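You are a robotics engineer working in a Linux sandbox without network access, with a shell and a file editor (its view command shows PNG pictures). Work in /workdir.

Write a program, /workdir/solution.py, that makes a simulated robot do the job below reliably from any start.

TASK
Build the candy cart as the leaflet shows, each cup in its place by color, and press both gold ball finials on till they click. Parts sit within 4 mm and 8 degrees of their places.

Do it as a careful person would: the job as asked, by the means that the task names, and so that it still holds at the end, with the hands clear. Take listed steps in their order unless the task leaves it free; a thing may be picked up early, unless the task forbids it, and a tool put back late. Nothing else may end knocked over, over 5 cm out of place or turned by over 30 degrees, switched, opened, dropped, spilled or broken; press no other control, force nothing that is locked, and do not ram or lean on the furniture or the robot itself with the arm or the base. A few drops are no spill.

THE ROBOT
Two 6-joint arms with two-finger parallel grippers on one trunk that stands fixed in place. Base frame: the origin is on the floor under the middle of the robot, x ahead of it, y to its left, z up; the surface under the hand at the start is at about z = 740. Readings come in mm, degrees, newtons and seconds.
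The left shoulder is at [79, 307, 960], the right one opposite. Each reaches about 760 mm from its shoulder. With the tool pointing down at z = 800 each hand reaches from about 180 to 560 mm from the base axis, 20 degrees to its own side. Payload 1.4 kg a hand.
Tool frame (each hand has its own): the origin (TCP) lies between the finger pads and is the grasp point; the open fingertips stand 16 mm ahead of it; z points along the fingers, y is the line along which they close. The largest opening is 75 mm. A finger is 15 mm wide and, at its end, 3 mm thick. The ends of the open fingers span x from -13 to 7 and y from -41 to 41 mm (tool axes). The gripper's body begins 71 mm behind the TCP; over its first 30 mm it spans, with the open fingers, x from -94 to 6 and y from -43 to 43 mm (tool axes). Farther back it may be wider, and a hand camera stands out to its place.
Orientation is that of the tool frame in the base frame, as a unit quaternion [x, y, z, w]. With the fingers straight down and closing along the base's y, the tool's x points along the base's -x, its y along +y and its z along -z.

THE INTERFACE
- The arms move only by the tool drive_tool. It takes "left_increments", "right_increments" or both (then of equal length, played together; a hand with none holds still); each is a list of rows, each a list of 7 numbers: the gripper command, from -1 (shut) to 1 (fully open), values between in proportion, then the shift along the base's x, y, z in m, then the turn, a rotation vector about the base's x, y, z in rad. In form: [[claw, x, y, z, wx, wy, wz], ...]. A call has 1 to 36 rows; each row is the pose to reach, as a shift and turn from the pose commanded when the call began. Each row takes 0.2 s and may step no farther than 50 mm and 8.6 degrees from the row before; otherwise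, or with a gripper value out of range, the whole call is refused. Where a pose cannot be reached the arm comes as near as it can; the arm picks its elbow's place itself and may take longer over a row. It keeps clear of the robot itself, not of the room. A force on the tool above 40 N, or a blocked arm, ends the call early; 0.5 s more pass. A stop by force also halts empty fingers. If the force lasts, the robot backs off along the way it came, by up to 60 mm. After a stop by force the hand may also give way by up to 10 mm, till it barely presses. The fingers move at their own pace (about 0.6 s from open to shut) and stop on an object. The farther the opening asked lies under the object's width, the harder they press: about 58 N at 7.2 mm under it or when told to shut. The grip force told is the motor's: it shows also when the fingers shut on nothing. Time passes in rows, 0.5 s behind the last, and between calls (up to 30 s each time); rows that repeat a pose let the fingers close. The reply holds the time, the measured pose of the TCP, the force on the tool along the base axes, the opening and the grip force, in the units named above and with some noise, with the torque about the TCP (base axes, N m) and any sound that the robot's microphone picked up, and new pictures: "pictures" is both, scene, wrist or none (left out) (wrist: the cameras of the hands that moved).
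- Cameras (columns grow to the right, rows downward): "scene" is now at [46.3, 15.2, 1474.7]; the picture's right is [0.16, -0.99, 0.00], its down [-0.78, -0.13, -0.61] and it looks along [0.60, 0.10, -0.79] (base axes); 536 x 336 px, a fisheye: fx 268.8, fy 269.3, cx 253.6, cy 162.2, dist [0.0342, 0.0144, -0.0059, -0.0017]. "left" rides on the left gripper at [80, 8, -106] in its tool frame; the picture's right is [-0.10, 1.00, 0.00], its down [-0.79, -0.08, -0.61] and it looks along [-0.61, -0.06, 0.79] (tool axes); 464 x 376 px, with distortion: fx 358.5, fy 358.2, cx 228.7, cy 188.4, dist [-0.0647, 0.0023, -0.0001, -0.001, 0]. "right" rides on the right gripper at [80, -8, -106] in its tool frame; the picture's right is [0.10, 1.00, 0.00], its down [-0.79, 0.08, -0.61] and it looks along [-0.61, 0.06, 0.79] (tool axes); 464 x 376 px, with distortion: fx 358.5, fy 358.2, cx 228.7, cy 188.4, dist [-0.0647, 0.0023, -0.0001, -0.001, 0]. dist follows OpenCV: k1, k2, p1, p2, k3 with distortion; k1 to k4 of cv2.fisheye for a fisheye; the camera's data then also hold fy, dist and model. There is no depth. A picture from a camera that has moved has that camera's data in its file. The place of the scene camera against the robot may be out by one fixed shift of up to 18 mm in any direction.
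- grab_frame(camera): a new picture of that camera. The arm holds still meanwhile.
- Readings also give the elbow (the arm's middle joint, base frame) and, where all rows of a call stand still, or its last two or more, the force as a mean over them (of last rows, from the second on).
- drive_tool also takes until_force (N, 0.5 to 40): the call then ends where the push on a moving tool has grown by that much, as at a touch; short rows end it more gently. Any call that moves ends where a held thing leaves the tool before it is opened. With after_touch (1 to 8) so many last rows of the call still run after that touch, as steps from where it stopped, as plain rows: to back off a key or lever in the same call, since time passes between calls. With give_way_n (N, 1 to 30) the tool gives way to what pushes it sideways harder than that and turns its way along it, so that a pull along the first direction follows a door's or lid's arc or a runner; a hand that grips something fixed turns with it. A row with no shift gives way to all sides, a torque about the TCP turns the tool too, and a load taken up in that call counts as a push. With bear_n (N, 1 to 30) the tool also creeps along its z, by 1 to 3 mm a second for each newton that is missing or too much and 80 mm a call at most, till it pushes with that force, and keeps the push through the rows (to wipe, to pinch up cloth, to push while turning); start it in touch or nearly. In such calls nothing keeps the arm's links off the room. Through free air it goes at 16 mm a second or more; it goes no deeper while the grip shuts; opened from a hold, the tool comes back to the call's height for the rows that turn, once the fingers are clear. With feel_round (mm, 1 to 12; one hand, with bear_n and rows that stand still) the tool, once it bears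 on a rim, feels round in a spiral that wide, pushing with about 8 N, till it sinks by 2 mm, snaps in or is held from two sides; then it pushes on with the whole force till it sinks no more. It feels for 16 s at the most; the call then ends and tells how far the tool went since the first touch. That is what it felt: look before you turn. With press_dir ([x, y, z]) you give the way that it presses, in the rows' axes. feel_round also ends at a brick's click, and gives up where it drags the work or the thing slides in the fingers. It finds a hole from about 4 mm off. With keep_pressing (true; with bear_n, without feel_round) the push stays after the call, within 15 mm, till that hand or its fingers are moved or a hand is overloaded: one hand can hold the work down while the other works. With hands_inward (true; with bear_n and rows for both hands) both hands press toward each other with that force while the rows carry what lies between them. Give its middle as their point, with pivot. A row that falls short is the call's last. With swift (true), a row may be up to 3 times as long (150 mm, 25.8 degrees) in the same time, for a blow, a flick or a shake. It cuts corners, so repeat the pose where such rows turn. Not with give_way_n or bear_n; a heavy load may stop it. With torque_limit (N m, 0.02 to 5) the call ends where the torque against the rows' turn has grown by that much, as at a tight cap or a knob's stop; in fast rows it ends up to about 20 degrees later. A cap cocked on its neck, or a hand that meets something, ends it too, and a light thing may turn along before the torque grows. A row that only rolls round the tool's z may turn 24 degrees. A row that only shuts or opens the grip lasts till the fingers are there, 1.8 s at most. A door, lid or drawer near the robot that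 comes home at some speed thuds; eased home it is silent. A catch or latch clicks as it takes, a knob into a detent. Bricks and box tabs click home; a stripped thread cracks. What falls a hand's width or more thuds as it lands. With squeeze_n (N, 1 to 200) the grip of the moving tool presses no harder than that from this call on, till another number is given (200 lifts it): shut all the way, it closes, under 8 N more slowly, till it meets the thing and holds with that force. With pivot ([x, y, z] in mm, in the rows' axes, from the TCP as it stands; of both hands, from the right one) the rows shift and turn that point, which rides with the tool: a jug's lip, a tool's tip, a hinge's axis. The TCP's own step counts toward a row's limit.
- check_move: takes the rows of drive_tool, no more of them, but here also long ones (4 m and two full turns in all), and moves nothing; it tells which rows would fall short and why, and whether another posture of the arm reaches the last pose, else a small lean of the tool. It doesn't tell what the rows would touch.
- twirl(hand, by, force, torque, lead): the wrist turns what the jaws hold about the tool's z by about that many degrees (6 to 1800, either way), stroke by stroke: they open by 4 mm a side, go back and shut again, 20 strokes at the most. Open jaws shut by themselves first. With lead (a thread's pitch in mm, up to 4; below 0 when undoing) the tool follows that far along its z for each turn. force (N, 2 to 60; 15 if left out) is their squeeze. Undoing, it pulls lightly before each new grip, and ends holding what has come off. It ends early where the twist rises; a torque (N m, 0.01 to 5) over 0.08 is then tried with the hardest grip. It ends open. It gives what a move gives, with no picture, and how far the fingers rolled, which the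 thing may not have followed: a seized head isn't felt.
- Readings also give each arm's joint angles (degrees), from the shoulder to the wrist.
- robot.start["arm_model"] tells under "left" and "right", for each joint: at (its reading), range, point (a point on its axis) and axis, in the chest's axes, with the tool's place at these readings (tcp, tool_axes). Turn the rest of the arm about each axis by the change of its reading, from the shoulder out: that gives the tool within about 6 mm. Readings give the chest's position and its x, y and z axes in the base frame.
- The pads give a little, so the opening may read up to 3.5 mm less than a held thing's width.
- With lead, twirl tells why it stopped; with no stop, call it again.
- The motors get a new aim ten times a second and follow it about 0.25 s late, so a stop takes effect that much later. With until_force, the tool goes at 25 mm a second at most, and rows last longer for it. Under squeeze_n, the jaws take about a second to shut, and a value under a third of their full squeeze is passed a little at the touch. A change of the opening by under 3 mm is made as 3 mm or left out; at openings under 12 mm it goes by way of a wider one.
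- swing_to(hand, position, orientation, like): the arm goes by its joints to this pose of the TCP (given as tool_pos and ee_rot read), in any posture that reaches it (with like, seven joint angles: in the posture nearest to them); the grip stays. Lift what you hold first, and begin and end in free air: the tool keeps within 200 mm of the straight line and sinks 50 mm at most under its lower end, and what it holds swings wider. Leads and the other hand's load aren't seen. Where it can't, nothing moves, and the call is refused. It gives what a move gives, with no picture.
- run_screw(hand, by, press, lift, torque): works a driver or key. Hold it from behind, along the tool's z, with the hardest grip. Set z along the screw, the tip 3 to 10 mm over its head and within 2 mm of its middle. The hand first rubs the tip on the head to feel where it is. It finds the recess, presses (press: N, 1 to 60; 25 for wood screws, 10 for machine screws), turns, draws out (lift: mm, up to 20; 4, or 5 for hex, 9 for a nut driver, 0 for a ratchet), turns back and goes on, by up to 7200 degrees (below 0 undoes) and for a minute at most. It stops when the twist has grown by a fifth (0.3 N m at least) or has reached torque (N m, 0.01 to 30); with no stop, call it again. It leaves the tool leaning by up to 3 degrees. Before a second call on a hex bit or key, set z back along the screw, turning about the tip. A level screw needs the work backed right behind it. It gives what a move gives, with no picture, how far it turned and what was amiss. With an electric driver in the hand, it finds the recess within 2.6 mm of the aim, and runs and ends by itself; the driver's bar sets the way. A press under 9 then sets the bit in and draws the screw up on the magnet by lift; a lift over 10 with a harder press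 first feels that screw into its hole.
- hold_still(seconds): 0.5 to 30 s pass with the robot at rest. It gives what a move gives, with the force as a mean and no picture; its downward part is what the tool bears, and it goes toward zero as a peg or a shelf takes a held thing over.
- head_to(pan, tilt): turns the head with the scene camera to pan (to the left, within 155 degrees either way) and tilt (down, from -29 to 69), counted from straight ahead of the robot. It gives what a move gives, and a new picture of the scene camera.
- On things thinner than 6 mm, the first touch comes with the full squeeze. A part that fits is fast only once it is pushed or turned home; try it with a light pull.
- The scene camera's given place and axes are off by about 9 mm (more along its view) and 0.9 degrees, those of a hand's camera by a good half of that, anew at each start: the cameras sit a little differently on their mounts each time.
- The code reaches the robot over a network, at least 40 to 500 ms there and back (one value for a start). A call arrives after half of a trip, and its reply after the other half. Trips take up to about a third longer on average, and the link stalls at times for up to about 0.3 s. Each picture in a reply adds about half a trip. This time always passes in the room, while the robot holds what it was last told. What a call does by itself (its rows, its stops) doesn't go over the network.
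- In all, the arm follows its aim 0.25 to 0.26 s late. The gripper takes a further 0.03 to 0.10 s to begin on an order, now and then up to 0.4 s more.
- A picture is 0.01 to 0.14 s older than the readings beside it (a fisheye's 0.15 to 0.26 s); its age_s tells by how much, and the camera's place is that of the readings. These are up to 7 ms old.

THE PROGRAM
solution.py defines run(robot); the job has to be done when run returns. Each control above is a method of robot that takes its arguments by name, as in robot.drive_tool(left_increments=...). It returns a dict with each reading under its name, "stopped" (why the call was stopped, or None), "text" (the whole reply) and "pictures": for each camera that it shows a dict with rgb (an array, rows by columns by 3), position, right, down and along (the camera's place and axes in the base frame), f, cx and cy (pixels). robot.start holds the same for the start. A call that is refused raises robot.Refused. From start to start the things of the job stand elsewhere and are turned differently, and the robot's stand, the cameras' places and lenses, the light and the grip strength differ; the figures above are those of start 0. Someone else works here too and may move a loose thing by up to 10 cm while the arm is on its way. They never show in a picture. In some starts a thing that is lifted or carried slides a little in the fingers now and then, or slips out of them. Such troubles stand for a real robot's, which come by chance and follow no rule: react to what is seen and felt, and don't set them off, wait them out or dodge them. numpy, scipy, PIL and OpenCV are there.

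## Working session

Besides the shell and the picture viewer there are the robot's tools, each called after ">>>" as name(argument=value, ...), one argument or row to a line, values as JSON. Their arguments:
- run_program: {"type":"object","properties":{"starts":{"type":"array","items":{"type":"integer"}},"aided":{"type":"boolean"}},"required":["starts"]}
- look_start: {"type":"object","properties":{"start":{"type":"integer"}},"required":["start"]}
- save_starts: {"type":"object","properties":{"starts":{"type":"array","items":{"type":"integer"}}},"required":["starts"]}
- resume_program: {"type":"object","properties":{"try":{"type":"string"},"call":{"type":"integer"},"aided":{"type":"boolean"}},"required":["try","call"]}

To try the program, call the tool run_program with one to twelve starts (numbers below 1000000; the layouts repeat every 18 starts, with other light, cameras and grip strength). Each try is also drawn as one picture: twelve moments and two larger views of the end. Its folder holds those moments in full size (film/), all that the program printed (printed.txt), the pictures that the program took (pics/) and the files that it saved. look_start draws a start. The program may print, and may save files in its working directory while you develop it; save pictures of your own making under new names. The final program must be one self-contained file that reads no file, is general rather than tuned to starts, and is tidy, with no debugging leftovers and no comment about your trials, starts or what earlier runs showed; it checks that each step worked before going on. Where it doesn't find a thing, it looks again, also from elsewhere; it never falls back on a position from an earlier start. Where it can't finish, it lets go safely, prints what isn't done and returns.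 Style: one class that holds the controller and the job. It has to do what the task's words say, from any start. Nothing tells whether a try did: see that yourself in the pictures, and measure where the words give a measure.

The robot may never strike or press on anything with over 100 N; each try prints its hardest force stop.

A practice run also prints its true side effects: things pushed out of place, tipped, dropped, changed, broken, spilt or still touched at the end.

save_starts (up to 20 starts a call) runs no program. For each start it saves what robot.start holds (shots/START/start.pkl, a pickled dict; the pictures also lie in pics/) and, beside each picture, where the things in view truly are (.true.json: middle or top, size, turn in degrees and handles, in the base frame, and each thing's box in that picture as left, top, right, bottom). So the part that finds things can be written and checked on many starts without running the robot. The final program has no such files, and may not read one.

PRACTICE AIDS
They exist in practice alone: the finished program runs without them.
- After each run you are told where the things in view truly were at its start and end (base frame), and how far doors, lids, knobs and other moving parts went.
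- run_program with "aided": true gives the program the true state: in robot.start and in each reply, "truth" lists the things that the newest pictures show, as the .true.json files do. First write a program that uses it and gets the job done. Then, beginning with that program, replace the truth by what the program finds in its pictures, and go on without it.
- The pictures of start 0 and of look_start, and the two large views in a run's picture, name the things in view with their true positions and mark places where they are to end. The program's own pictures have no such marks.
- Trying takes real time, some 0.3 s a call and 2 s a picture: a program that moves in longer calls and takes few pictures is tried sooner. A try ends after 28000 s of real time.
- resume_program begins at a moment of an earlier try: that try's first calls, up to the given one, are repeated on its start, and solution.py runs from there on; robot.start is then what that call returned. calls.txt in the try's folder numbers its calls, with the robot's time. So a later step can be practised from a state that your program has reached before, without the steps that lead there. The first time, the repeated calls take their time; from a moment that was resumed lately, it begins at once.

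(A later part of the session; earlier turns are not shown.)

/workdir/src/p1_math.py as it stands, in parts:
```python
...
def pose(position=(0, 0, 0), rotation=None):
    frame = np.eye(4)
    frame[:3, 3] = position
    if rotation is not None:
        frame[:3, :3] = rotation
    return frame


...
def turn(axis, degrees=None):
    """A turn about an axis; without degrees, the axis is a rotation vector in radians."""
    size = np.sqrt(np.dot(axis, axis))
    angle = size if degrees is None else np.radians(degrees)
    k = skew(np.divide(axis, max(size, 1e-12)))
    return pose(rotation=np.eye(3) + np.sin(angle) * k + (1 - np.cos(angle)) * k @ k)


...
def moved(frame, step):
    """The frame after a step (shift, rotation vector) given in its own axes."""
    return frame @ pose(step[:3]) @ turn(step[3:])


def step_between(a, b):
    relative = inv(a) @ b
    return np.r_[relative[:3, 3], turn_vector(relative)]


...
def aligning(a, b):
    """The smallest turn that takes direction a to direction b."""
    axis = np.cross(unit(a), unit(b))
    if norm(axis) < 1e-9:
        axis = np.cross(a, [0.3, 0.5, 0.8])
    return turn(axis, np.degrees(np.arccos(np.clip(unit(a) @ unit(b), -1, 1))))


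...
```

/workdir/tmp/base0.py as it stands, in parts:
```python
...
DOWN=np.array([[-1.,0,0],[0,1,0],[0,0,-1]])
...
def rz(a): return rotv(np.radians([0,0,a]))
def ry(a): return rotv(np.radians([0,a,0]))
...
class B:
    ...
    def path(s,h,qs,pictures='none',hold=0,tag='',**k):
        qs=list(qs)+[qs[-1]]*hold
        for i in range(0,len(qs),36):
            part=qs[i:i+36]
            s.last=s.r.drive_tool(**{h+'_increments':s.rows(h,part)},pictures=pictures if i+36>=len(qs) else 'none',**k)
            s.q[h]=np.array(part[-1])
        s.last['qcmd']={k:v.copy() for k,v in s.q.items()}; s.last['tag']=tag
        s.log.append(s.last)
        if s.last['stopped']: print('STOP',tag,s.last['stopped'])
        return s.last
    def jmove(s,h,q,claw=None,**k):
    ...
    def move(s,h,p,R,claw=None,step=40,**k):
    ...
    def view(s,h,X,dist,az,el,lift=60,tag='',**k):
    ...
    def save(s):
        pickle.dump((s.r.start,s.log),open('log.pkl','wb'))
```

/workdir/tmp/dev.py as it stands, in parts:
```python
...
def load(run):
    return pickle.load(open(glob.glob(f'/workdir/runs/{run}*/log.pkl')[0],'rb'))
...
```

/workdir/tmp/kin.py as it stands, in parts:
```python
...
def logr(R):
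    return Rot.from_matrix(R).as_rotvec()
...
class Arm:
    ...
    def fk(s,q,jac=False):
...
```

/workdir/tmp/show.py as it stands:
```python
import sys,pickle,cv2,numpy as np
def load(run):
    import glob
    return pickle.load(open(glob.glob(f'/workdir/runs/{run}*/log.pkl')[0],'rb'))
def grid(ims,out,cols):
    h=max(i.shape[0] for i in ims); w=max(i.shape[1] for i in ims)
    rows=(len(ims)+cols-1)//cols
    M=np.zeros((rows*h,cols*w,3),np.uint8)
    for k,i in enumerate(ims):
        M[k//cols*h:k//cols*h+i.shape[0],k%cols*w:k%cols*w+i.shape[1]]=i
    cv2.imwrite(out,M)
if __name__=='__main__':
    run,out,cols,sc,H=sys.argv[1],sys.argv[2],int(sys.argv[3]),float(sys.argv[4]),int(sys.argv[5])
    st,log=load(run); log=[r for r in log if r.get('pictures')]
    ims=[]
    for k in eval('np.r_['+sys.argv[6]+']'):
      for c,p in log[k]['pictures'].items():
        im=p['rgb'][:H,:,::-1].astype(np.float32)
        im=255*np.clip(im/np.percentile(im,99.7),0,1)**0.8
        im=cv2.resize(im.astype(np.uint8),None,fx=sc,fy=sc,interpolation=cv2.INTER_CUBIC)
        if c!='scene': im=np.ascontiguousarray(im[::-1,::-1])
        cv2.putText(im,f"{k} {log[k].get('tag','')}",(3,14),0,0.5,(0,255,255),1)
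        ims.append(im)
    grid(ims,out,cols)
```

```bash
cd /workdir/tmp && cat > cal2.py <<'E'
from dev import *
from kin import Arm,J
from scipy.optimize import least_squares
st,log=load('010'); D=pickle.load(open('cal010.pkl','rb'))
def torque(a,q):
    p,R,Jm,P=a.fk(q,True); Zs=Jm[3:].T
    # lumped masses (kg) at link points, link index
    pts=[((P[1]+P[2])/2,1.0,1),(P[2],0.4,1),((P[2]+P[3])/2,0.6,2),(P[3],0.4,2),(P[4],0.45,3),(P[5],0.4,4),(p+R@[-45,0,-95],0.55,5)]
    t=np.zeros(6)
    for x,m,l in pts:
        for j in range(l+1): t[j]+=Zs[j]@np.cross((x-P[j])/1000,[0,0,-9.81*m])
    return t
A={h:Arm(st,h) for h in('left','right')}
for d in D:
    a=A[d['h']]; p,R=a.fk(d['q']); d['nom']=pose(p,R); d['tau']=torque(a,d['q']); d['sg']=np.tanh((d['qc']-d['q'])/0.1)
for h in A:
    E=[d for d in D if d['h']==h]; a=A[h]
    C=np.array([step_between(inv(E[0]['tool'])@E[0]['cam'],inv(d['tool'])@d['cam']) for d in E]); print('cam in tool scatter',C.std(0)*[1,1,1,57,57,57])
    def res(x,use,raw=False):
        off,sag,bl,cam,W,gb,base=x[:6],x[6:12],x[12:18],x[18:24],x[24:27],x[27:33],x[33:39]
        Wd=pose((393+W[0],83+W[1],806))@turn(Z,-91+W[2]); out=[]
        for d in E:
            q=d['q']+off+sag*d['tau']+bl*d['sg']+gb*np.tanh(d['tau']/0.05)
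            p,R=a.fk(q); B=pose(a.pt[0]); c=moved(B,base*[1,1,1,.01745,.01745,.01745])@inv(B)@moved(pose(p,R)@inv(d['nom'])@d['cam'],cam*[1,1,1,.01745,.01745,.01745])
            s=step_between(d['T'],inv(c)@Wd); out.append(s*[1,1,1,57.3,57.3,57.3])
        out=np.array(out)
        if raw: return out
        return np.r_[(out/[1,1,1,.3,.3,.3]).ravel(),x/np.where(use,10,1e-4)]
    for name,idx in (('off+cam',np.r_[0:6,18:27]),('+sag',np.r_[0:12,18:27]),('+dir',np.r_[0:27]),('+gravback',np.r_[0:33]),('+base',np.r_[0:39])):
        use=np.zeros(39,bool); use[idx]=1
        x=least_squares(res,np.zeros(39),args=(use,),x_scale=np.where(use,1,1e-4)).x
        print(h,name,'rms',np.sqrt((res(x,use,True)**2).mean(0))); print('   off',x[:6],'sag',x[6:12],'dir',x[12:18],'\n   cam',x[18:24],'deck',x[24:27],'gb',x[27:33],'base',x[33:])
    print('tau range',np.min([d['tau'] for d in E],0),np.max([d['tau'] for d in E],0))
E
python3 cal2.py
```

```text
cam in tool scatter [0.43 0.26 0.25 0.05 0.05 0.05]
left off+cam rms [0.89 0.57 0.61 0.16 0.11 0.17]
   off [ 1.37 -0.33  0.41 -3.4   1.25 -2.55] sag [ 0.  0.  0.  0. -0. -0.] dir [-0.  0. -0. -0.  0.  0.] 
   cam [ 3.89 -1.11 -2.39  0.06  0.9  -0.69] deck [ 7.6  -4.49 -1.33] gb [ 0. -0.  0.  0. -0. -0.] base [-0.  0.  0.  0. -0. -0.]
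left +sag rms [0.81 0.53 0.57 0.12 0.11 0.17]
   off [ 1.39 -0.69 -0.15 -3.2   1.27 -2.6 ] sag [ 0.    0.04  0.04  0.52 -0.18 -0.72] dir [-0. -0. -0. -0.  0.  0.] 
   cam [ 3.75 -1.99 -1.4   0.04  0.95 -0.78] deck [ 7.91 -4.69 -1.3 ] gb [-0. -0. -0.  0.  0. -0.] base [-0.  0. -0.  0. -0. -0.]
left +dir rms [0.61 0.52 0.55 0.12 0.11 0.13]
   off [ 1.38 -0.39 -0.67 -3.18  1.25 -2.  ] sag [ 0.    0.03  0.1   0.44 -0.13 -0.49] dir [-0.11 -0.   -0.   -0.01 -0.01  0.  ] 
   cam [ 5.22 -1.75 -1.62  0.04  0.54 -0.24] deck [ 8.57 -5.11 -1.36] gb [ 0. -0. -0.  0.  0. -0.] base [-0.  0. -0.  0. -0. -0.]
left +gravback rms [0.58 0.36 0.56 0.12 0.1  0.13]
   off [ 1.38 -0.1   0.25 -3.46  1.25 -1.97] sag [-0.    0.01 -0.08  0.19 -1.11 -0.26] dir [-0.11 -0.01 -0.01 -0.01 -0.02 -0.  ] 
   cam [ 5.39 -1.26 -2.32  0.06  0.5  -0.19] deck [ 8.39 -4.99 -1.39] gb [-0.   -0.1   0.25  0.17  0.13 -5.3 ] base [-0.  0. -0.  0. -0. -0.]
left +base rms [0.51 0.34 0.17 0.08 0.05 0.09]
   off [ 0.63  0.46  0.11 -3.41  0.81 -2.67] sag [-0.    0.03 -0.01  0.46  0.77 -0.19] dir [-0.12 -0.01 -0.02 -0.02 -0.02 -0.04] 
   cam [ 3.66 -2.56 -0.61  0.04  1.11 -1.11] deck [ 3.6  -2.07 -0.96] gb [ 0.    0.46  0.11  0.12  0.17 -3.85] base [-3.6   2.07  1.01 -0.26 -1.6  -0.63]
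tau range [ 0.    5.    4.95 -0.21 -0.23 -0.  ] [ 0.   11.07  5.82  0.73  0.2   0.  ]
cam in tool scatter [0.48 0.54 0.42 0.05 0.06 0.05]
right off+cam rms [0.91 1.08 1.05 0.24 0.15 0.15]
   off [ 0.11  0.75 -0.02  1.87  3.26  0.81] sag [-0. -0.  0.  0.  0.  0.] dir [-0. -0.  0. -0.  0. -0.] 
   cam [ 2.56  1.45 -1.92 -0.12  0.72  0.42] deck [-3.41 -3.95  0.05] gb [ 0.  0. -0.  0.  0.  0.] base [ 0.  0. -0. -0. -0.  0.]
right +sag rms [0.93 1.03 1.02 0.23 0.15 0.15]
   off [0.12 0.98 1.04 1.92 3.25 0.83] sag [-0.   -0.01 -0.3   0.98  0.4   0.54] dir [-0. -0. -0.  0.  0. -0.] 
   cam [ 2.45  0.57 -0.78 -0.12  0.75  0.35] deck [-3.04 -3.53  0.09] gb [0. 0. 0. 0. 0. 0.] base [ 0.  0. -0. -0. -0.  0.]
right +dir rms [0.67 0.62 1.03 0.23 0.15 0.11]
   off [0.14 0.93 0.42 1.95 3.26 0.77] sag [-0.   -0.   -0.19  0.97  0.31  0.43] dir [-0.16 -0.02 -0.01  0.   -0.05 -0.04] 
   cam [ 2.52  0.55 -0.8  -0.12  0.73  0.4 ] deck [-3.03 -3.52  0.11] gb [0. 0. 0. 0. 0. 0.] base [ 0.  0. -0. -0. -0.  0.]
right +gravback rms [0.67 0.6  1.02 0.23 0.13 0.1 ]
   off [0.14 0.45 0.33 0.85 3.25 0.7 ] sag [-0.   -0.   -0.23  0.97 -0.34  0.05] dir [-0.15 -0.02 -0.01  0.   -0.04 -0.04] 
   cam [ 2.7   0.56 -0.8  -0.11  0.68  0.47] deck [-3.08 -3.58  0.09] gb [-0.    0.45  0.33  1.07  0.13  0.93] base [ 0.  0. -0. -0. -0.  0.]
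right +base rms [0.48 0.51 0.3  0.13 0.08 0.08]
   off [0.01 0.01 0.12 0.97 2.58 1.96] sag [ 0.    0.03 -0.05  0.46  0.06 -0.02] dir [-0.15 -0.03 -0.01 -0.01 -0.04 -0.03] 
   cam [ 0.59  1.21 -1.43 -0.06  1.1   0.13] deck [-2.17 -2.39 -0.64] gb [-0.    0.01  0.12  1.13  0.06 -0.32] base [ 2.17  2.39 -2.45 -0.68 -0.75  0.02]
tau range [ 0.    7.28  5.32  0.22 -0.29 -0.  ] [ 0.   13.    5.83  0.81  0.22  0.  ]
```

```bash
cd /workdir/tmp && cat > cal3.py <<'E'
exec(open('cal2.py').read().split("for h in A:")[0])
K=np.array([1,1,1,57.3,57.3,57.3])
for h in A:
    E=[d for d in D if d['h']==h]; a=A[h]
    for nm in('tool','cam'):
        C=np.array([step_between(inv(E[0]['nom'])@E[0][nm],inv(d['nom'])@d[nm]) for d in E]); print(nm,'vs fk scatter',C.std(0)*K, ' back only',C[28:].std(0)*K)
    for nm in ('tool','cam','nom'):
      def res(x,prior,raw=False):
        tw=x[:42].reshape(7,6); sag,bl,W,sc,gb=x[42:48],x[48:54],x[54:57],x[57:63],x[63:69]
        Wd=pose((393+W[0],83+W[1],806))@turn(Z,-91+W[2]); out=[]
        C0=inv(E[0][nm])@E[0]['cam']
        for d in E:
            q=d['q']+sag*d['tau']+bl*d['sg']+sc*(d['q']-a.q0)/100+gb*np.tanh(d['tau']/0.05)*[0,0,0,1,1,0]
            T=np.eye(4)
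            for i in range(6):
                B=pose(a.pt[i])@aligning(Z,a.ax[i]); T=T@moved(B,tw[i]/K)@turn(Z,q[i]-a.q0[i])@inv(B)
            c=moved(T@pose(a.p0,a.R0)@inv(d['nom'])@d[nm]@C0,tw[6]/K)
            out.append(step_between(d['T'],inv(c)@Wd)*K)
        out=np.array(out)
        if raw: return out
        return np.r_[(out/[.4,.4,.3,.1,.1,.1]).ravel(),x/prior]
      prior=np.r_[np.tile([1,1,1,.5,.5,2],6),3,3,3,.7,.7,.7,[.01,.1,.1,.5,.5,.5],np.full(6,.15),2,2,.5,np.full(6,.5),np.full(6,.2)]
      x=least_squares(res,np.zeros(69),args=(prior,),x_scale=prior,max_nfev=6).x
      print(h,nm,'rms',np.sqrt((res(x,prior,True)**2).mean(0)))
      if nm=='cam': print(x[:42].reshape(7,6)); print('sag',x[42:48],'dir',x[48:54],'deck',x[54:57],'scale',x[57:63],'gb',x[63:])
E
python3 cal3.py
```

```text
tool vs fk scatter [0.24 0.23 0.24 0.06 0.06 0.05]  back only [0.23 0.23 0.25 0.05 0.07 0.04]
cam vs fk scatter [0.45 0.25 0.27 0.05 0.04 0.05]  back only [0.19 0.16 0.16 0.05 0.03 0.04]
left tool rms [0.46 0.27 0.14 0.07 0.06 0.08]
left cam rms [0.49 0.3  0.13 0.07 0.05 0.08]
[[-0.79  0.93  0.08  1.04  0.42  0.95]
 [-1.16 -0.45 -0.15 -0.33 -0.1   0.38]
 [-0.49  0.88 -0.15  0.09  0.02  0.19]
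 [-0.86 -0.1  -0.16  0.16 -0.03 -3.06]
 [ 0.46  0.04 -0.15  0.23 -0.24  0.82]
 [-0.16 -0.03  0.16  0.    0.1  -1.41]
 [ 6.02 -0.88 -2.53  0.05  0.42 -0.25]]
sag [ 0.    0.03 -0.04  0.35 -0.01 -0.  ] dir [-0.11 -0.01 -0.01 -0.01 -0.02 -0.04] deck [ 4.77 -1.02 -0.7 ] scale [ 0.11  0.07 -0.07 -0.24 -0.03 -0.14] gb [ 0.    0.   -0.    0.12  0.15  0.  ]
left nom rms [0.48 0.45 0.23 0.07 0.06 0.09]
tool vs fk scatter [0.25 0.24 0.29 0.05 0.06 0.06]  back only [0.19 0.25 0.24 0.03 0.07 0.07]
cam vs fk scatter [0.47 0.56 0.49 0.04 0.07 0.06]  back only [0.17 0.18 0.28 0.03 0.04 0.04]
right tool rms [0.43 0.53 0.29 0.12 0.08 0.09]
right cam rms [0.46 0.49 0.28 0.12 0.07 0.08]
[[ 0.98  0.8  -0.46 -0.78 -0.65  0.23]
 [-0.19  0.42 -0.49 -0.39 -0.24  0.44]
 [-0.37  0.69 -0.49 -0.12 -0.04  0.06]
 [ 0.72  0.14 -0.48  0.19 -0.04  1.88]
 [-0.3  -0.67  0.1  -0.21 -0.1   2.1 ]
 [ 0.    0.12 -0.34  0.07  0.19  1.45]
 [ 1.7   1.9  -1.98 -0.04  0.78  0.54]]
sag [-0.   -0.03  0.01  0.58 -0.08  0.01] dir [-0.15 -0.03 -0.02 -0.01 -0.03 -0.03] deck [-3.93 -3.21 -0.49] scale [-0.44  0.58 -0.19  0.03  0.   -0.05] gb [-0.    0.    0.    0.02  0.07  0.  ]
right nom rms [0.52 0.61 0.37 0.13 0.07 0.09]
```

```bash
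cd /workdir && cp tmp/base0.py solution.py && cat >> solution.py <<'E'
def run(robot):
    b=B(robot); rng=np.random.default_rng(0); h='left'; a=b.arm[h]
    try:
        b.move('right',[250,-480,1000],DOWN)
        b.move(h,[400,200,950],ry(-15)@DOWN); b.move(h,[420,120,880],ry(-15)@DOWN)
        q=b.q[h].copy(); u=np.array([.6,1,1,1,1,1.])
        for size,n in ((1.5,1),(3,1),(3,3)):
            for s in (np.ones(6),np.array([-1,-1,-1,-1,-1,-1])):
                for rep in range(6):
                    t=q+rng.uniform(-.3,.3,6); d=s*size*u
                    b.path(h,[t-1.5*d]+[t-1.5*d]+[t-d]*3+[t-d+d*(i+1)/n for i in range(n)],tag=f'A {size} {n} {s[0]}')
        band=np.array([.35,.9,.6,.6,.6,.6])
        for name,amps in (('fast',[3,-2.5,2,-1.6,1.3,-1,.7,-.4,0]),('slow',[x*(-1)**i for i,x in enumerate(np.linspace(3.2,0,17))]),('two',np.repeat([2,-1.6,1.3,-1.1,.9,-.7,0],2))):
            for rep in range(10):
                t=q+rng.uniform(-.6,.6,6)
                b.path(h,[t+x*band for x in amps],tag='C '+name)
        for amp in (1.0,1.3,1.6,2.0,2.5):
            for s in (1,-1):
                for rep in range(4):
                    c=np.array(b.last[h+'_joint angles'])[J]
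                    b.path(h,[c,c],tag='centre')
                    b.path(h,[c+s*amp*band,c],tag=f'B {amp} {s}')
        p,R=a.fk(q)
        for step,k in ((2,{}),(5,{}),(12,{}),(5,dict(until_force=8))):
            for rep in range(7):
                t=p+rng.uniform(-1,1,3)
                b.move(h,t+[0,0,40],R); b.move(h,t+[0,0,24],R); b.move(h,t,R,step=step,tag=f'D {step} {len(k)}',**k)
    finally: b.save()
E
```

```text
(no output)
```

>>> run_program(
  starts=[1],
)

```text
start 1: the program crashed; ended at 27 s after 16 calls; force stops 0; side effects: none; picture: runs/011_start1/film.png
truly, at the start (base frame, mm): plywood cart deck middle [393.0, 106.0, 784.0], turned -91.0 degrees; pink cart wheel middle [295.0, 407.0, 791.0], turned -90.0 degrees; white scalloped rail middle [355.0, 355.0, 765.0], turned -90.0 degrees; white cart upright middle [480.0, 400.0, 817.0], turned -90.0 degrees; pink cart wheel middle [295.0, 303.0, 791.0], turned -90.0 degrees; gold axle pin middle [277.0, -374.0, 754.0], turned -107.0 degrees; white scalloped rail middle [415.0, 355.0, 765.0], turned -90.0 degrees; white cart upright middle [480.0, 310.0, 817.0], turned -90.0 degrees; teal candy cup middle [454.0, -96.0, 757.0], turned 171.0 degrees; orange candy cup middle [345.0, -407.0, 757.0], turned -4.0 degrees; purple candy cup middle [385.0, -152.0, 757.0], turned 66.0 degrees; striped canopy middle [489.0, -258.0, 759.0], turned -90.0 degrees; candy chalkboard middle [285.0, -187.0, 784.0], turned -90.0 degrees; cart handle middle [275.0, 120.0, 761.0], turned 0.0 degrees; gold ball finial middle [264.0, -280.0, 751.0], turned 135.0 degrees; gold ball finial middle [390.0, -308.0, 751.0], turned 133.0 degrees
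truly, at the end (base frame, mm): plywood cart deck middle [393.0, 106.0, 784.0], turned -91.0 degrees; pink cart wheel middle [295.0, 407.0, 791.0], turned -90.0 degrees; white scalloped rail middle [355.0, 355.0, 765.0], turned -90.0 degrees; white cart upright middle [480.0, 400.0, 817.0], turned -90.0 degrees; pink cart wheel middle [295.0, 303.0, 791.0], turned -90.0 degrees; gold axle pin middle [277.0, -374.0, 754.0], turned -107.0 degrees; white scalloped rail middle [415.0, 355.0, 765.0], turned -90.0 degrees; white cart upright middle [480.0, 310.0, 817.0], turned -90.0 degrees; teal candy cup middle [454.0, -96.0, 757.0], turned 171.0 degrees; orange candy cup middle [345.0, -407.0, 757.0], turned -4.0 degrees; purple candy cup middle [385.0, -152.0, 757.0], turned 66.0 degrees; striped canopy middle [489.0, -258.0, 759.0], turned -90.0 degrees; candy chalkboard middle [285.0, -187.0, 784.0], turned -90.0 degrees; cart handle middle [275.0, 120.0, 761.0], turned 0.0 degrees; gold ball finial middle [264.0, -280.0, 751.0], turned 135.0 degrees; gold ball finial middle [390.0, -308.0, 751.0], turned 133.0 degrees
Traceback (most recent call last):
  File "solution.py", line 133, in run
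    b.path(h,[t-1.5*d]+[t-1.5*d]+[t-d]*3+[t-d+d*(i+1)/n for i in range(n)],tag=f'A {size} {n} {s[0]}')
    ~~~~~~^^^^^^^^^^^^^^^^^^^^^^^^^^^^^^^^^^^^^^^^^^^^^^^^^^^^^^^^^^^^^^^^^^^^^^^^^^^^^^^^^^^^^^^^^^^^
  File "solution.py", line 69, in path
    s.last=s.r.drive_tool(**{h+'_increments':s.rows(h,part)},pictures=pictures if i+36>=len(qs) else 'none',**k)
           ~~~~~~~~~~~~~~^^^^^^^^^^^^^^^^^^^^^^^^^^^^^^^^^^^^^^^^^^^^^^^^^^^^^^^^^^^^^^^^^^^^^^^^^^^^^^^^^^^^^^^
Refused: row 1 steps farther than a row can; nothing moved
```

```bash
cd /workdir/tmp && cat > fine1.py <<'E'
from dev import *
from kin import *
def precise(a,r,h):
    q0=np.array(r[h+'_joint angles'])[J]; p,R,Jm,_=a.fk(q0,True)
    e=np.r_[np.array(r[h+'_tool_pos'])-p,logr(Rot.from_quat(r[h+'_ee_rot']).as_matrix()@R.T)]
    w=np.r_[np.full(3,1/0.1),np.full(3,1/0.0008)]; A=np.radians(Jm)*w[:,None]
    return q0+np.linalg.solve(A.T@A+np.eye(6)/0.04**2,A.T@(e*w))
if __name__=='__main__':
  st,log=load(sys.argv[1]); h='left'; a=Arm(st,h); G={}
  for i,r in enumerate(log):
    r['q']=precise(a,r,h)
    if r['tag'][:1] in('A','C','D'): G.setdefault(r['tag'],[]).append(np.r_[r['q']-r['qcmd'][h],r[h+'_tool_pos']-a.fk(r['qcmd'][h])[0]])
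    if r['tag'][:1]=='B': G.setdefault(r['tag'],[]).append(np.r_[r['q']-log[i-1]['q'],np.array(r[h+'_tool_pos'])-log[i-1][h+'_tool_pos']])
  for k,v in G.items(): print(f'{k:12s}',np.mean(v,0),np.std(v,0))
E
python3 fine1.py 011
```

```text
A 1.5 1 1.0  [-0.21 -0.76 -0.73 -0.43 -0.39 -0.34  6.21 -2.52  8.69] [0.07 0.13 0.22 0.17 0.15 0.15 0.28 0.58 0.53]
A 1.5 1 -1   [ 0.29  0.87  0.86  0.36  0.35  0.41 -7.22  2.22 -9.66] [0.05 0.16 0.24 0.28 0.08 0.12 0.9  0.41 0.56]
```

```bash
cd /workdir && python3 - <<'E'
for f in ('tmp/base0.py','solution.py'):
    s=open(f).read()
    s=s.replace("""        qs=list(qs)+[qs[-1]]*hold
""","""        qs=list(qs)+[qs[-1]]*hold; full=[]
        for qa,qb in zip([s.q[h]]+qs,qs):
            A=s.arm[h].fk(qa);Bq=s.arm[h].fk(qb)
            m=int(np.ceil(max(np.linalg.norm(A[0]-Bq[0])/45,np.degrees(np.linalg.norm(logr(A[1]@Bq[1].T)))/8.2,0.1)))
            full+=[qa+(qb-qa)*j/m for j in range(1,m+1)]
        qs=full
""")
    open(f,'w').write(s)
E
```

```text
(no output)
```

>>> run_program(
  starts=[1],
)

```text
start 1: the program ran to its end; ended at 365 s after 233 calls; force stops 0; side effects: none; picture: runs/012_start1/film.png
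truly, at the start (base frame, mm): plywood cart deck middle [393.0, 106.0, 784.0], turned -91.0 degrees; pink cart wheel middle [295.0, 407.0, 791.0], turned -90.0 degrees; white scalloped rail middle [355.0, 355.0, 765.0], turned -90.0 degrees; white cart upright middle [480.0, 400.0, 817.0], turned -90.0 degrees; pink cart wheel middle [295.0, 303.0, 791.0], turned -90.0 degrees; gold axle pin middle [277.0, -374.0, 754.0], turned -107.0 degrees; white scalloped rail middle [415.0, 355.0, 765.0], turned -90.0 degrees; white cart upright middle [480.0, 310.0, 817.0], turned -90.0 degrees; teal candy cup middle [454.0, -96.0, 757.0], turned 171.0 degrees; orange candy cup middle [345.0, -407.0, 757.0], turned -4.0 degrees; purple candy cup middle [385.0, -152.0, 757.0], turned 66.0 degrees; striped canopy middle [489.0, -258.0, 759.0], turned -90.0 degrees; candy chalkboard middle [285.0, -187.0, 784.0], turned -90.0 degrees; cart handle middle [275.0, 120.0, 761.0], turned 0.0 degrees; gold ball finial middle [264.0, -280.0, 751.0], turned 135.0 degrees; gold ball finial middle [390.0, -308.0, 751.0], turned 133.0 degrees
truly, at the end (base frame, mm): plywood cart deck middle [393.0, 106.0, 784.0], turned -91.0 degrees; pink cart wheel middle [295.0, 407.0, 791.0], turned -90.0 degrees; white scalloped rail middle [355.0, 355.0, 765.0], turned -90.0 degrees; white cart upright middle [480.0, 400.0, 817.0], turned -90.0 degrees; pink cart wheel middle [295.0, 303.0, 791.0], turned -90.0 degrees; gold axle pin middle [277.0, -374.0, 754.0], turned -107.0 degrees; white scalloped rail middle [415.0, 355.0, 765.0], turned -90.0 degrees; white cart upright middle [480.0, 310.0, 817.0], turned -90.0 degrees; teal candy cup middle [454.0, -96.0, 757.0], turned 171.0 degrees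; orange candy cup middle [345.0, -407.0, 757.0], turned -4.0 degrees; purple candy cup middle [385.0, -152.0, 757.0], turned 66.0 degrees; striped canopy middle [489.0, -258.0, 759.0], turned -90.0 degrees; candy chalkboard middle [285.0, -187.0, 784.0], turned -90.0 degrees; cart handle middle [275.0, 120.0, 761.0], turned 0.0 degrees; gold ball finial middle [264.0, -280.0, 751.0], turned 135.0 degrees; gold ball finial middle [390.0, -308.0, 751.0], turned 133.0 degrees
```

```bash
cd /workdir/tmp && python3 fine1.py 012
```

```text
A 1.5 1 1.0  [-0.19 -0.75 -0.73 -0.4  -0.34 -0.39  6.1  -2.37  8.64] [0.12 0.13 0.24 0.29 0.2  0.23 0.45 0.55 0.43]
A 1.5 1 -1   [ 0.22  0.83  0.88  0.39  0.34  0.42 -7.17  2.62 -9.49] [0.07 0.17 0.21 0.24 0.11 0.06 0.74 0.34 0.77]
A 3 1 1.0    [-0.13 -0.82 -0.27 -0.51 -0.3  -0.35  4.28 -1.81  6.92] [0.04 0.18 0.27 0.28 0.14 0.15 0.64 0.74 0.86]
A 3 1 -1     [ 0.17  0.78  0.65  0.42  0.34  0.43 -5.92  2.42 -8.2 ] [0.16 0.09 0.23 0.2  0.08 0.15 0.69 0.99 0.74]
A 3 3 1.0    [-0.23 -0.71 -0.52 -0.45 -0.46 -0.42  5.24 -1.93  7.34] [0.14 0.17 0.32 0.25 0.17 0.23 0.4  0.85 0.46]
A 3 3 -1     [ 0.26  0.98  0.43  0.54  0.38  0.48 -5.7   1.72 -8.53] [0.14 0.14 0.35 0.23 0.13 0.23 1.15 0.58 0.57]
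C fast       [ 0.04 -0.05  0.2  -0.07  0.04  0.06 -0.75  0.15 -0.56] [0.07 0.2  0.23 0.17 0.07 0.13 0.72 0.58 0.89]
C slow       [-0.05 -0.05  0.25 -0.04 -0.03  0.   -0.93  0.75 -0.79] [0.07 0.16 0.19 0.16 0.07 0.09 0.62 0.64 0.74]
C two        [ 0.03 -0.09  0.22 -0.05 -0.01 -0.05 -0.88  0.22 -0.38] [0.07 0.15 0.31 0.23 0.06 0.06 1.11 0.74 0.85]
B 1.0 1      [ 0.01  0.02 -0.02  0.31  0.01  0.12 -1.12  0.37 -0.12] [0.1  0.04 0.03 0.12 0.1  0.12 0.47 0.49 0.22]
B 1.0 -1     [-0.   -0.01 -0.   -0.13 -0.06 -0.17  0.53 -0.25  0.07] [0.03 0.04 0.04 0.1  0.03 0.07 0.47 0.22 0.16]
B 1.3 1      [-0.08  0.03  0.21  0.2  -0.05  0.19 -1.65  1.13 -1.1 ] [0.06 0.04 0.12 0.08 0.07 0.05 0.72 0.04 0.37]
B 1.3 -1     [ 0.02 -0.26  0.06 -0.42 -0.07 -0.22  1.48 -0.98  1.5 ] [0.06 0.08 0.05 0.11 0.06 0.07 0.41 0.31 0.7 ]
B 1.6 1      [-0.04  0.23  0.31  0.25  0.09  0.23 -2.6   1.7  -2.8 ] [0.04 0.11 0.14 0.1  0.14 0.09 0.3  0.47 0.29]
B 1.6 -1     [-0.03 -0.18 -0.02 -0.23 -0.15 -0.02  1.13 -0.8   1.22] [0.12 0.03 0.09 0.15 0.1  0.06 0.74 0.67 0.44]
B 2.0 1      [ 0.02  0.41  0.23  0.32  0.21  0.14 -2.82  1.85 -3.5 ] [0.04 0.05 0.09 0.13 0.09 0.06 0.75 0.11 0.37]
B 2.0 -1     [-0.   -0.46 -0.07 -0.19 -0.12 -0.19  1.6  -1.05  3.12] [0.09 0.06 0.05 0.09 0.12 0.06 0.34 0.51 0.54]
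B 2.5 1      [ 0.11  0.52  0.63  0.18  0.17  0.26 -4.88  2.03 -5.62] [0.09 0.14 0.15 0.19 0.12 0.15 0.62 0.96 0.16]
B 2.5 -1     [-0.14 -0.79 -0.18 -0.03 -0.17 -0.23  2.5  -0.67  5.43] [0.07 0.07 0.1  0.19 0.1  0.11 0.9  0.4  0.81]
D 2 0        [-0.02 -0.94 -0.14  0.2  -0.35  0.    0.68 -1.31  6.89] [0.09 0.05 0.07 0.05 0.03 0.11 0.45 0.51 0.13]
D 5 0        [-0.05 -0.95 -0.1   0.19 -0.34  0.01  0.62 -1.02  6.77] [0.06 0.09 0.13 0.1  0.01 0.05 0.47 0.43 0.35]
D 12 0       [-0.02 -1.02 -0.15  0.21 -0.3   0.04  0.81 -1.26  7.48] [0.05 0.12 0.23 0.14 0.03 0.06 0.5  0.46 0.66]
D 5 1        [-0.02 -0.95 -0.08  0.18 -0.26  0.    0.6  -0.97  6.66] [0.03 0.11 0.21 0.13 0.02 0.07 0.65 0.24 0.71]
```

```bash
cd /workdir/tmp && cat > stiff.py <<'E'
from fine1 import *
for run,h in (('012','left'),('010','left'),('010','right'),('008','right'),('004','left')):
    st,log=load(run); a=Arm(st,h); T=[];E=[];M=[]
    for r in log:
        if r['stopped'] or 'reach' in r['text']: continue
        q=precise(a,r,h); p,R,Jm,_=a.fk(q,True)
        w=np.r_[np.array(r[h+'_ft_force'])/1000,r[h+'_wrist_torque']]
        T.append(Jm.T@w); E.append(np.radians(r['qcmd'][h]-q))
    T=np.array(T);E=np.array(E); ok=np.abs(E).max(1)<0.04; T=T[ok];E=E[ok]
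    out=[]
    for j in range(6):
        A=np.c_[E[:,j],np.ones(len(E))]; x=np.linalg.lstsq(A,T[:,j],rcond=None)[0]; out.append((x[0],x[1],np.std(T[:,j]-A@x),np.std(T[:,j])))
    print(run,h,len(E)); print(np.array(out).T)
E
python3 stiff.py
```

```text
012 left 233
[[ -3.16 -12.61 -17.04   2.89  -0.48  -2.25]
 [  0.01  -0.01  -0.09  -0.02  -0.01   0.  ]
 [  0.19   0.25   0.32   0.22   0.08   0.03]
 [  0.19   0.27   0.36   0.22   0.08   0.03]]
010 left 318
[[ -3.99   0.41 -24.45   1.37  -0.03  -1.95]
 [ -0.01   0.02   0.06   0.06  -0.     0.  ]
 [  0.18   0.19   0.27   0.21   0.09   0.04]
 [  0.18   0.19   0.31   0.21   0.09   0.04]]
010 right 315
[[ 0.45  5.52 -9.58  9.    0.55 -1.24]
 [-0.01  0.03  0.16  0.1   0.    0.02]
 [ 0.17  0.2   0.28  0.23  0.09  0.04]
 [ 0.17  0.21  0.3   0.24  0.09  0.04]]
008 right 68
[[ -5.96 -12.18  -8.24   1.39  -2.37  -1.59]
 [ -0.    -0.13  -0.21  -0.02  -0.01   0.  ]
 [  0.25   0.5    0.38   0.2    0.1    0.03]
 [  0.25   0.54   0.39   0.2    0.1    0.04]]
004 left 27
[[  9.84   1.92 -38.34  21.56  -6.34  -3.18]
 [ -0.05  -0.06   0.03   0.05  -0.     0.01]
 [  0.24   0.53   0.37   0.37   0.1    0.05]
 [  0.24   0.53   0.59   0.42   0.11   0.06]]
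```

```bash
cd /workdir && cp tmp/base0.py solution.py && cat >> solution.py <<'E'
def run(robot):
    b=B(robot); h='left'; a=b.arm[h]
    try:
        b.move('right',[250,-480,1000],DOWN)
        S=np.array([400,560,740.])
        b.move(h,S+[0,0,220],DOWN)
        b.move(h,S+[20,0,130],ry(20)@DOWN)
        for w in (75,60,45,30,15,6,0):
            b.jmove(h,b.q[h],claw=w/37.5-1,hold=4,pictures='wrist',tag=f'finger')
        for name,R in (('t0',DOWN),('t25',ry(-25)@DOWN),('t45',ry(-45)@DOWN),('yaw',rz(60)@DOWN),('side',rz(80)@ry(-30)@DOWN)):
            b.move(h,S+[0,0,150],R); b.move(h,S+[0,0,35],R)
            for z in range(25,-60,-6):
                r=b.move(h,S+[0,0,z],R,hold=3,tag='press '+name)
                if r['stopped'] or np.linalg.norm(r[h+'_mean force'])>25: break
            if r['stopped']: b.q[h]=np.array(r[h+'_joint angles'])[J]
            b.move(h,S+[0,0,150],R)
        b.move(h,S+[-100,0,250],DOWN)
        h='right'
        b.move(h,[420,-300,1000],ry(-10)@DOWN)
        b.view(h,[610,-330,740],200,0,80,tag='finger',zmin=800,lift=0)
        for w in (60,45,30,15,6,0):
            b.jmove(h,b.q[h],claw=w/37.5-1,hold=4,pictures='wrist',tag=f'finger')
    finally: b.save()
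E
```

```text
(no output)
```

>>> run_program(
  starts=[1],
)

```text
start 1: the program ran to its end; ended at 132 s after 89 calls; force stops 0; side effects: none; picture: runs/013_start1/film.png
truly, at the start (base frame, mm): plywood cart deck middle [393.0, 106.0, 784.0], turned -91.0 degrees; pink cart wheel middle [295.0, 407.0, 791.0], turned -90.0 degrees; white scalloped rail middle [355.0, 355.0, 765.0], turned -90.0 degrees; white cart upright middle [480.0, 400.0, 817.0], turned -90.0 degrees; pink cart wheel middle [295.0, 303.0, 791.0], turned -90.0 degrees; gold axle pin middle [277.0, -374.0, 754.0], turned -107.0 degrees; white scalloped rail middle [415.0, 355.0, 765.0], turned -90.0 degrees; white cart upright middle [480.0, 310.0, 817.0], turned -90.0 degrees; teal candy cup middle [454.0, -96.0, 757.0], turned 171.0 degrees; orange candy cup middle [345.0, -407.0, 757.0], turned -4.0 degrees; purple candy cup middle [385.0, -152.0, 757.0], turned 66.0 degrees; striped canopy middle [489.0, -258.0, 759.0], turned -90.0 degrees; candy chalkboard middle [285.0, -187.0, 784.0], turned -90.0 degrees; cart handle middle [275.0, 120.0, 761.0], turned 0.0 degrees; gold ball finial middle [264.0, -280.0, 751.0], turned 135.0 degrees; gold ball finial middle [390.0, -308.0, 751.0], turned 133.0 degrees
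truly, at the end (base frame, mm): plywood cart deck middle [393.0, 106.0, 784.0], turned -91.0 degrees; pink cart wheel middle [295.0, 407.0, 791.0], turned -90.0 degrees; white scalloped rail middle [355.0, 355.0, 765.0], turned -90.0 degrees; white cart upright middle [480.0, 400.0, 817.0], turned -90.0 degrees; pink cart wheel middle [295.0, 303.0, 791.0], turned -90.0 degrees; white scalloped rail middle [415.0, 355.0, 765.0], turned -90.0 degrees; white cart upright middle [480.0, 310.0, 817.0], turned -90.0 degrees; teal candy cup middle [454.0, -96.0, 757.0], turned 171.0 degrees; purple candy cup middle [385.0, -152.0, 757.0], turned 66.0 degrees; striped canopy middle [489.0, -258.0, 759.0], turned -90.0 degrees; candy chalkboard middle [285.0, -187.0, 784.0], turned -90.0 degrees; cart handle middle [275.0, 120.0, 761.0], turned 0.0 degrees; gold ball finial middle [264.0, -280.0, 751.0], turned 135.0 degrees; gold ball finial middle [390.0, -308.0, 751.0], turned 133.0 degrees; white balloon collar middle [330.0, 745.0, 749.0], turned -90.0 degrees; striped paper balloon middle [480.0, 725.0, 813.0], turned -90.0 degrees
IK err 25.05498226971963 [400. 560. 960.]
IK err 55.78207453972838 [420. 560. 870.]
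IK err 113.91070438377147 [420. 560. 870.]
IK err 118.88192835233201 [420. 560. 870.]
```

```bash
cd /workdir/tmp && python3 - <<'E'
from fine1 import *
st,log=load('013'); h='left'; a=Arm(st,h); T=[];E=[]
for r in log:
    if not r['tag'].startswith('press'): continue
    q=precise(a,r,h); p,R,Jm,_=a.fk(q,True); F=np.array(r.get(h+'_mean force',r[h+'_ft_force']))
    t=Jm.T@np.r_[F/1000,r[h+'_wrist_torque']]; e=r['qcmd'][h]-q
    if np.linalg.norm(F)>2.5: print(r['tag'][6:],'%.0f'%a.fk(r['qcmd'][h])[0][2],np.array(r[h+'_tool_pos']),'F',F.round(1),'tau',t[1:5],'e',e[1:5]); T.append(t);E.append(np.radians(e))
T=np.array(T);E=np.array(E)
print([np.polyfit(E[:,j],T[:,j],1) for j in range(6)])
E
python3 show.py 013 a.png 5 0.85 376 "0:14"
```

```text
t0 747 [400.2 560.4 756.8] F [-1.2 -0.7  2.9] tau [-0.93 -0.08  0.43  0.13] e [ 1.37 -0.19 -0.82 -0.5 ]
t0 741 [400.  560.7 756.5] F [-1.8 -1.3  5. ] tau [-1.58 -0.16  0.72  0.15] e [ 2.01 -0.02 -1.66 -0.48]
t0 735 [399.8 560.7 756.4] F [-1.1 -1.4  8. ] tau [-2.87 -0.88  0.74  0.15] e [ 2.77 -0.01 -2.41 -0.49]
t0 729 [400.  560.8 756.3] F [-2.2 -2.5  9.6] tau [-3.22 -0.65  1.14  0.1 ] e [ 3.44  0.16 -3.25 -0.49]
t0 723 [399.8 561.  756.1] F [-2.9 -3.3 12.4] tau [-4.16 -0.83  1.49  0.14] e [ 4.15  0.24 -4.09 -0.52]
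t0 717 [399.7 561.2 755.9] F [-3.  -3.2 15.1] tau [-5.23 -1.29  1.63  0.24] e [ 4.73  0.52 -5.11 -0.68]
t0 711 [399.7 561.3 755.7] F [-2.2 -3.7 17.7] tau [-6.32 -1.88  1.68  0.21] e [ 5.12  1.15 -6.47 -0.82]
t0 705 [399.7 561.4 755.5] F [-2.4 -3.7 19.6] tau [-7.04 -2.16  1.81  0.27] e [ 5.74  1.32 -7.4  -1.22]
t0 699 [399.7 561.4 755.3] F [-3.2 -4.6 22.4] tau [-7.92 -2.23  2.25  0.31] e [ 6.27  1.68 -8.52 -1.42]
t0 693 [399.8 561.6 755. ] F [-3.4 -4.9 24.9] tau [-8.91 -2.6   2.44  0.39] e [ 6.88  1.87 -9.47 -1.82]
t25 747 [401.3 562.4 753.6] F [-0.9 -0.3  2.6] tau [-0.86 -0.25  0.09  0.04] e [ 0.88  0.21 -0.52 -0.46]
t25 741 [401.2 562.4 753.4] F [-1.9 -1.   5.8] tau [-1.92 -0.52  0.23 -0.03] e [ 1.75  0.33 -1.52 -0.4 ]
t25 735 [401.2 562.5 753.2] F [-3.2 -2.1  9.2] tau [-2.94 -0.59  0.51 -0.12] e [ 2.64  0.4  -2.46 -0.37]
t25 729 [401.4 562.4 753.1] F [-4.8 -2.8 13.2] tau [-4.15 -0.79  0.76 -0.09] e [ 3.52  0.49 -3.44 -0.36]
t25 723 [401.4 562.4 752.9] F [-6.4 -3.8 16.8] tau [-5.26 -0.92  1.   -0.14] e [ 4.45  0.48 -4.34 -0.36]
t25 717 [401.6 562.2 752.6] F [-8.1 -4.7 20.2] tau [-6.33 -1.    1.23 -0.14] e [ 5.33  0.51 -5.26 -0.18]
t25 711 [401.8 562.3 752.1] F [-10.2  -5.5  24.9] tau [-7.8  -1.24  1.51 -0.14] e [ 6.23  0.48 -6.07 -0.08]
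t45 741 [400.2 562.3 749.8] F [-1.9 -0.7  3.9] tau [-1.14 -0.13  0.03 -0.08] e [ 1.56 -0.13 -0.96  0.01]
t45 735 [400.7 562.  749.3] F [-5.6 -2.6  8.8] tau [-2.28  0.34  0.33 -0.29] e [ 2.4  -0.15 -1.67  1.01]
t45 729 [401.3 563.2 748.8] F [-8.7 -2.8 13.3] tau [-3.68  0.14  0.27 -0.36] e [ 3.22 -0.24 -1.98  1.71]
t45 723 [401.5 563.9 747.9] F [-12.   -4.4  18. ] tau [-4.83  0.5   0.5  -0.58] e [ 4.03 -0.36 -2.42  2.47]
t45 717 [402.8 565.1 747.6] F [-14.2  -5.   21.2] tau [-5.79  0.48  0.47 -0.73] e [ 4.75 -0.51 -2.36  3.49]
yaw 747 [401.9 561.4 757.8] F [-1.3 -0.4  3.6] tau [-1.18 -0.21  0.47 -0.  ] e [ 0.96  0.85 -1.52  0.3 ]
yaw 741 [401.8 561.4 757.6] F [-1.4 -0.3  5.4] tau [-1.93 -0.56  0.53  0.01] e [ 1.63  0.99 -2.35  0.3 ]
yaw 735 [401.7 561.5 757.4] F [-2.  -0.7  8. ] tau [-2.82 -0.76  0.85 -0.02] e [ 2.3   1.13 -3.17  0.3 ]
yaw 729 [401.3 561.5 757.3] F [-1.6 -0.5 10.2] tau [-3.82 -1.34  0.84 -0.04] e [ 3.02  1.17 -3.98  0.29]
yaw 723 [401.2 561.6 757.1] F [-2.2 -1.  12.1] tau [-4.39 -1.38  1.13 -0.09] e [ 3.76  1.17 -4.71  0.29]
yaw 717 [401.1 561.6 756.9] F [-3.3 -2.  14.2] tau [-5.   -1.3   1.56 -0.16] e [ 4.51  1.17 -5.46  0.28]
yaw 711 [401.2 561.8 756.7] F [-3.5 -2.2 17.1] tau [-6.09 -1.71  1.77 -0.14] e [ 5.2   1.26 -6.27  0.3 ]
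yaw 705 [401.2 561.9 756.5] F [-4.  -2.1 19.3] tau [-6.97 -2.05  1.9  -0.14] e [ 5.7   1.67 -7.43  0.32]
yaw 699 [401.1 562.  756.4] F [-4.3 -2.2 22.1] tau [-7.98 -2.4   2.17 -0.14] e [ 6.32  1.91 -8.47  0.32]
yaw 693 [401.2 562.  756.2] F [-4.1 -1.5 24.7] tau [-9.15 -3.05  2.18 -0.15] e [ 6.83  2.31 -9.63  0.3 ]
side 741 [402.2 561.7 752.4] F [-1.  -1.2  4.4] tau [-1.46 -0.4   0.13  0.08] e [ 1.62  0.39 -1.4   0.69]
side 735 [402.1 561.8 752.1] F [-2.3 -2.8  8.3] tau [-2.66 -0.56  0.33  0.1 ] e [ 2.47  0.48 -2.4   0.18]
side 729 [401.9 562.4 751.6] F [-3.5 -3.8 12.3] tau [-3.88 -0.79  0.54  0.21] e [ 3.31  0.5  -3.21 -0.44]
side 723 [401.6 562.9 751.2] F [-4.9 -5.9 16.5] tau [-5.21 -0.93  0.75  0.31] e [ 4.16  0.52 -4.1  -1.11]
side 717 [401.4 562.9 751. ] F [-7.5 -8.3 20.5] tau [-6.08 -0.41  1.36  0.37] e [ 5.1   0.5  -5.06 -1.35]
side 711 [401.5 562.9 750.7] F [ -8.6 -10.3  25.2] tau [-7.49 -0.61  1.64  0.44] e [ 6.    0.5  -5.94 -1.7 ]
[array([-88.04,   0.03]), array([-77.36,   0.68]), array([-65.93,  -0.18]), array([-15.04,  -0.05]), array([-12.63,  -0.01]), array([-19.53,   0.03])]
```

View /workdir/tmp/a.png

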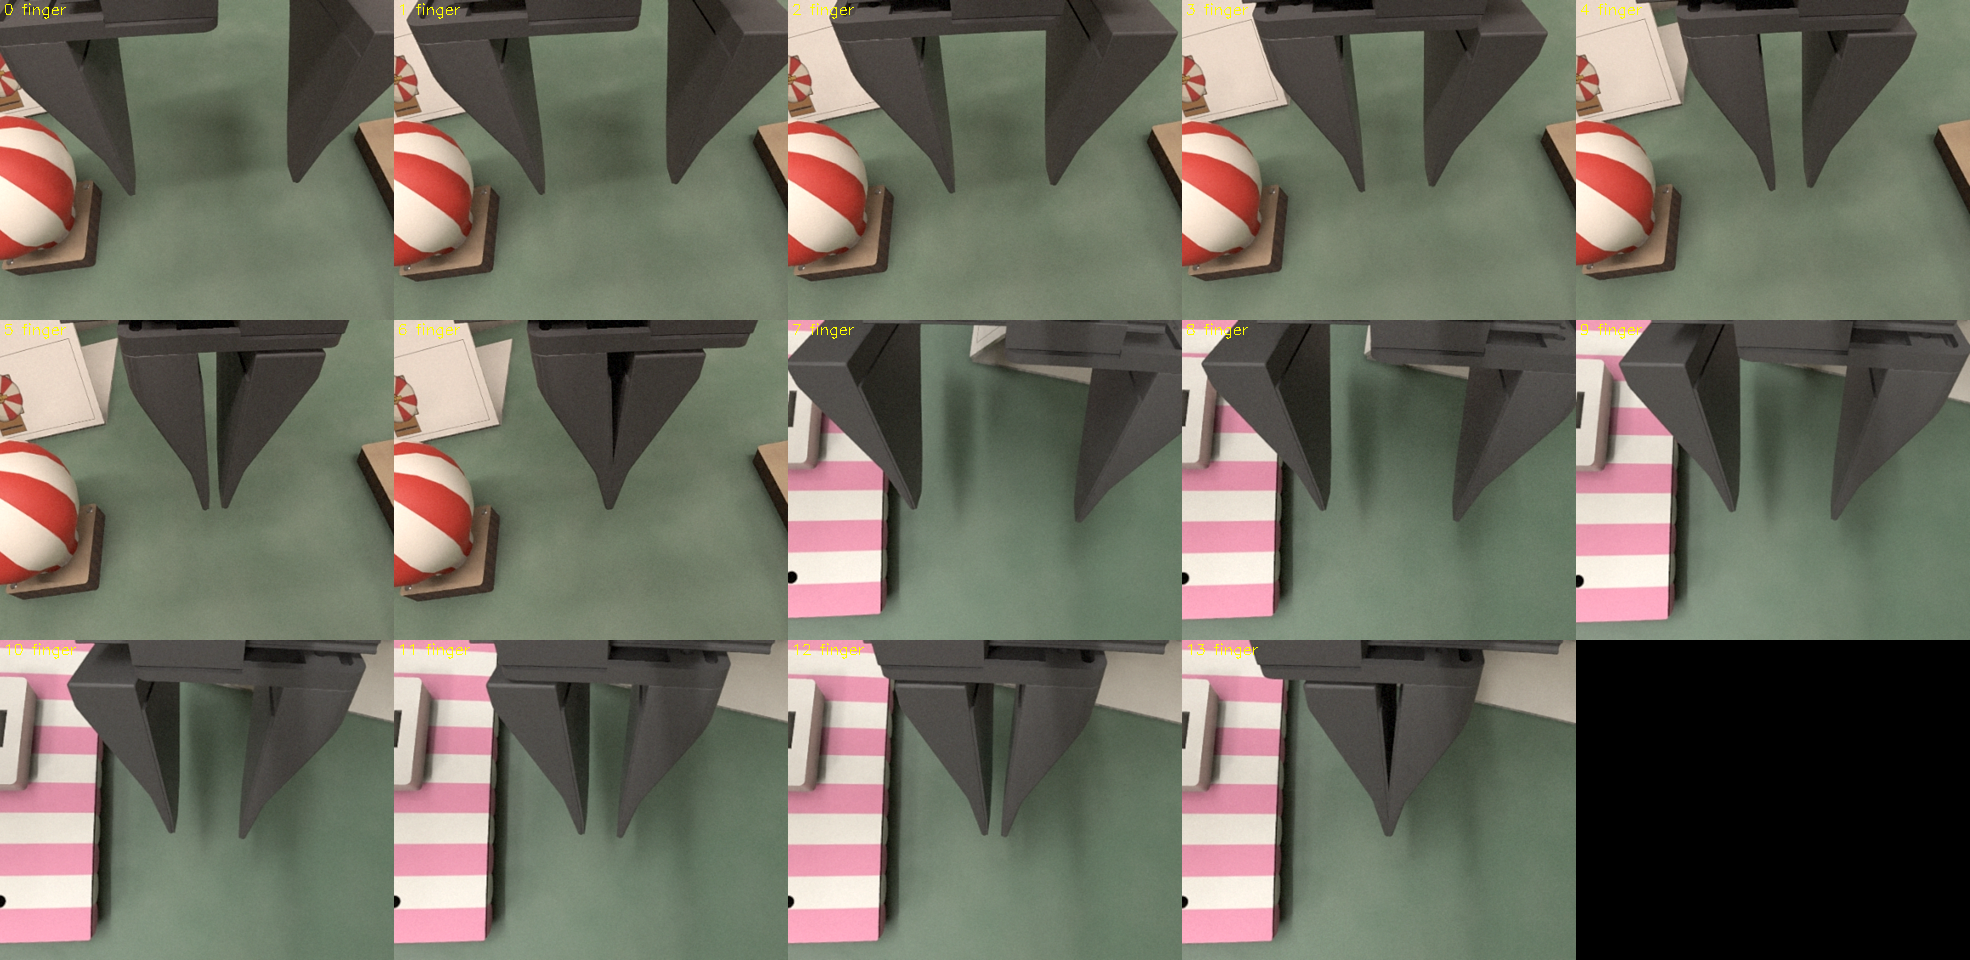

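```bash
cd /workdir/tmp && python3 show.py 006 a.png 4 1.1 376 "0:8,12,13,20,28"
```

```text
(no output)
```

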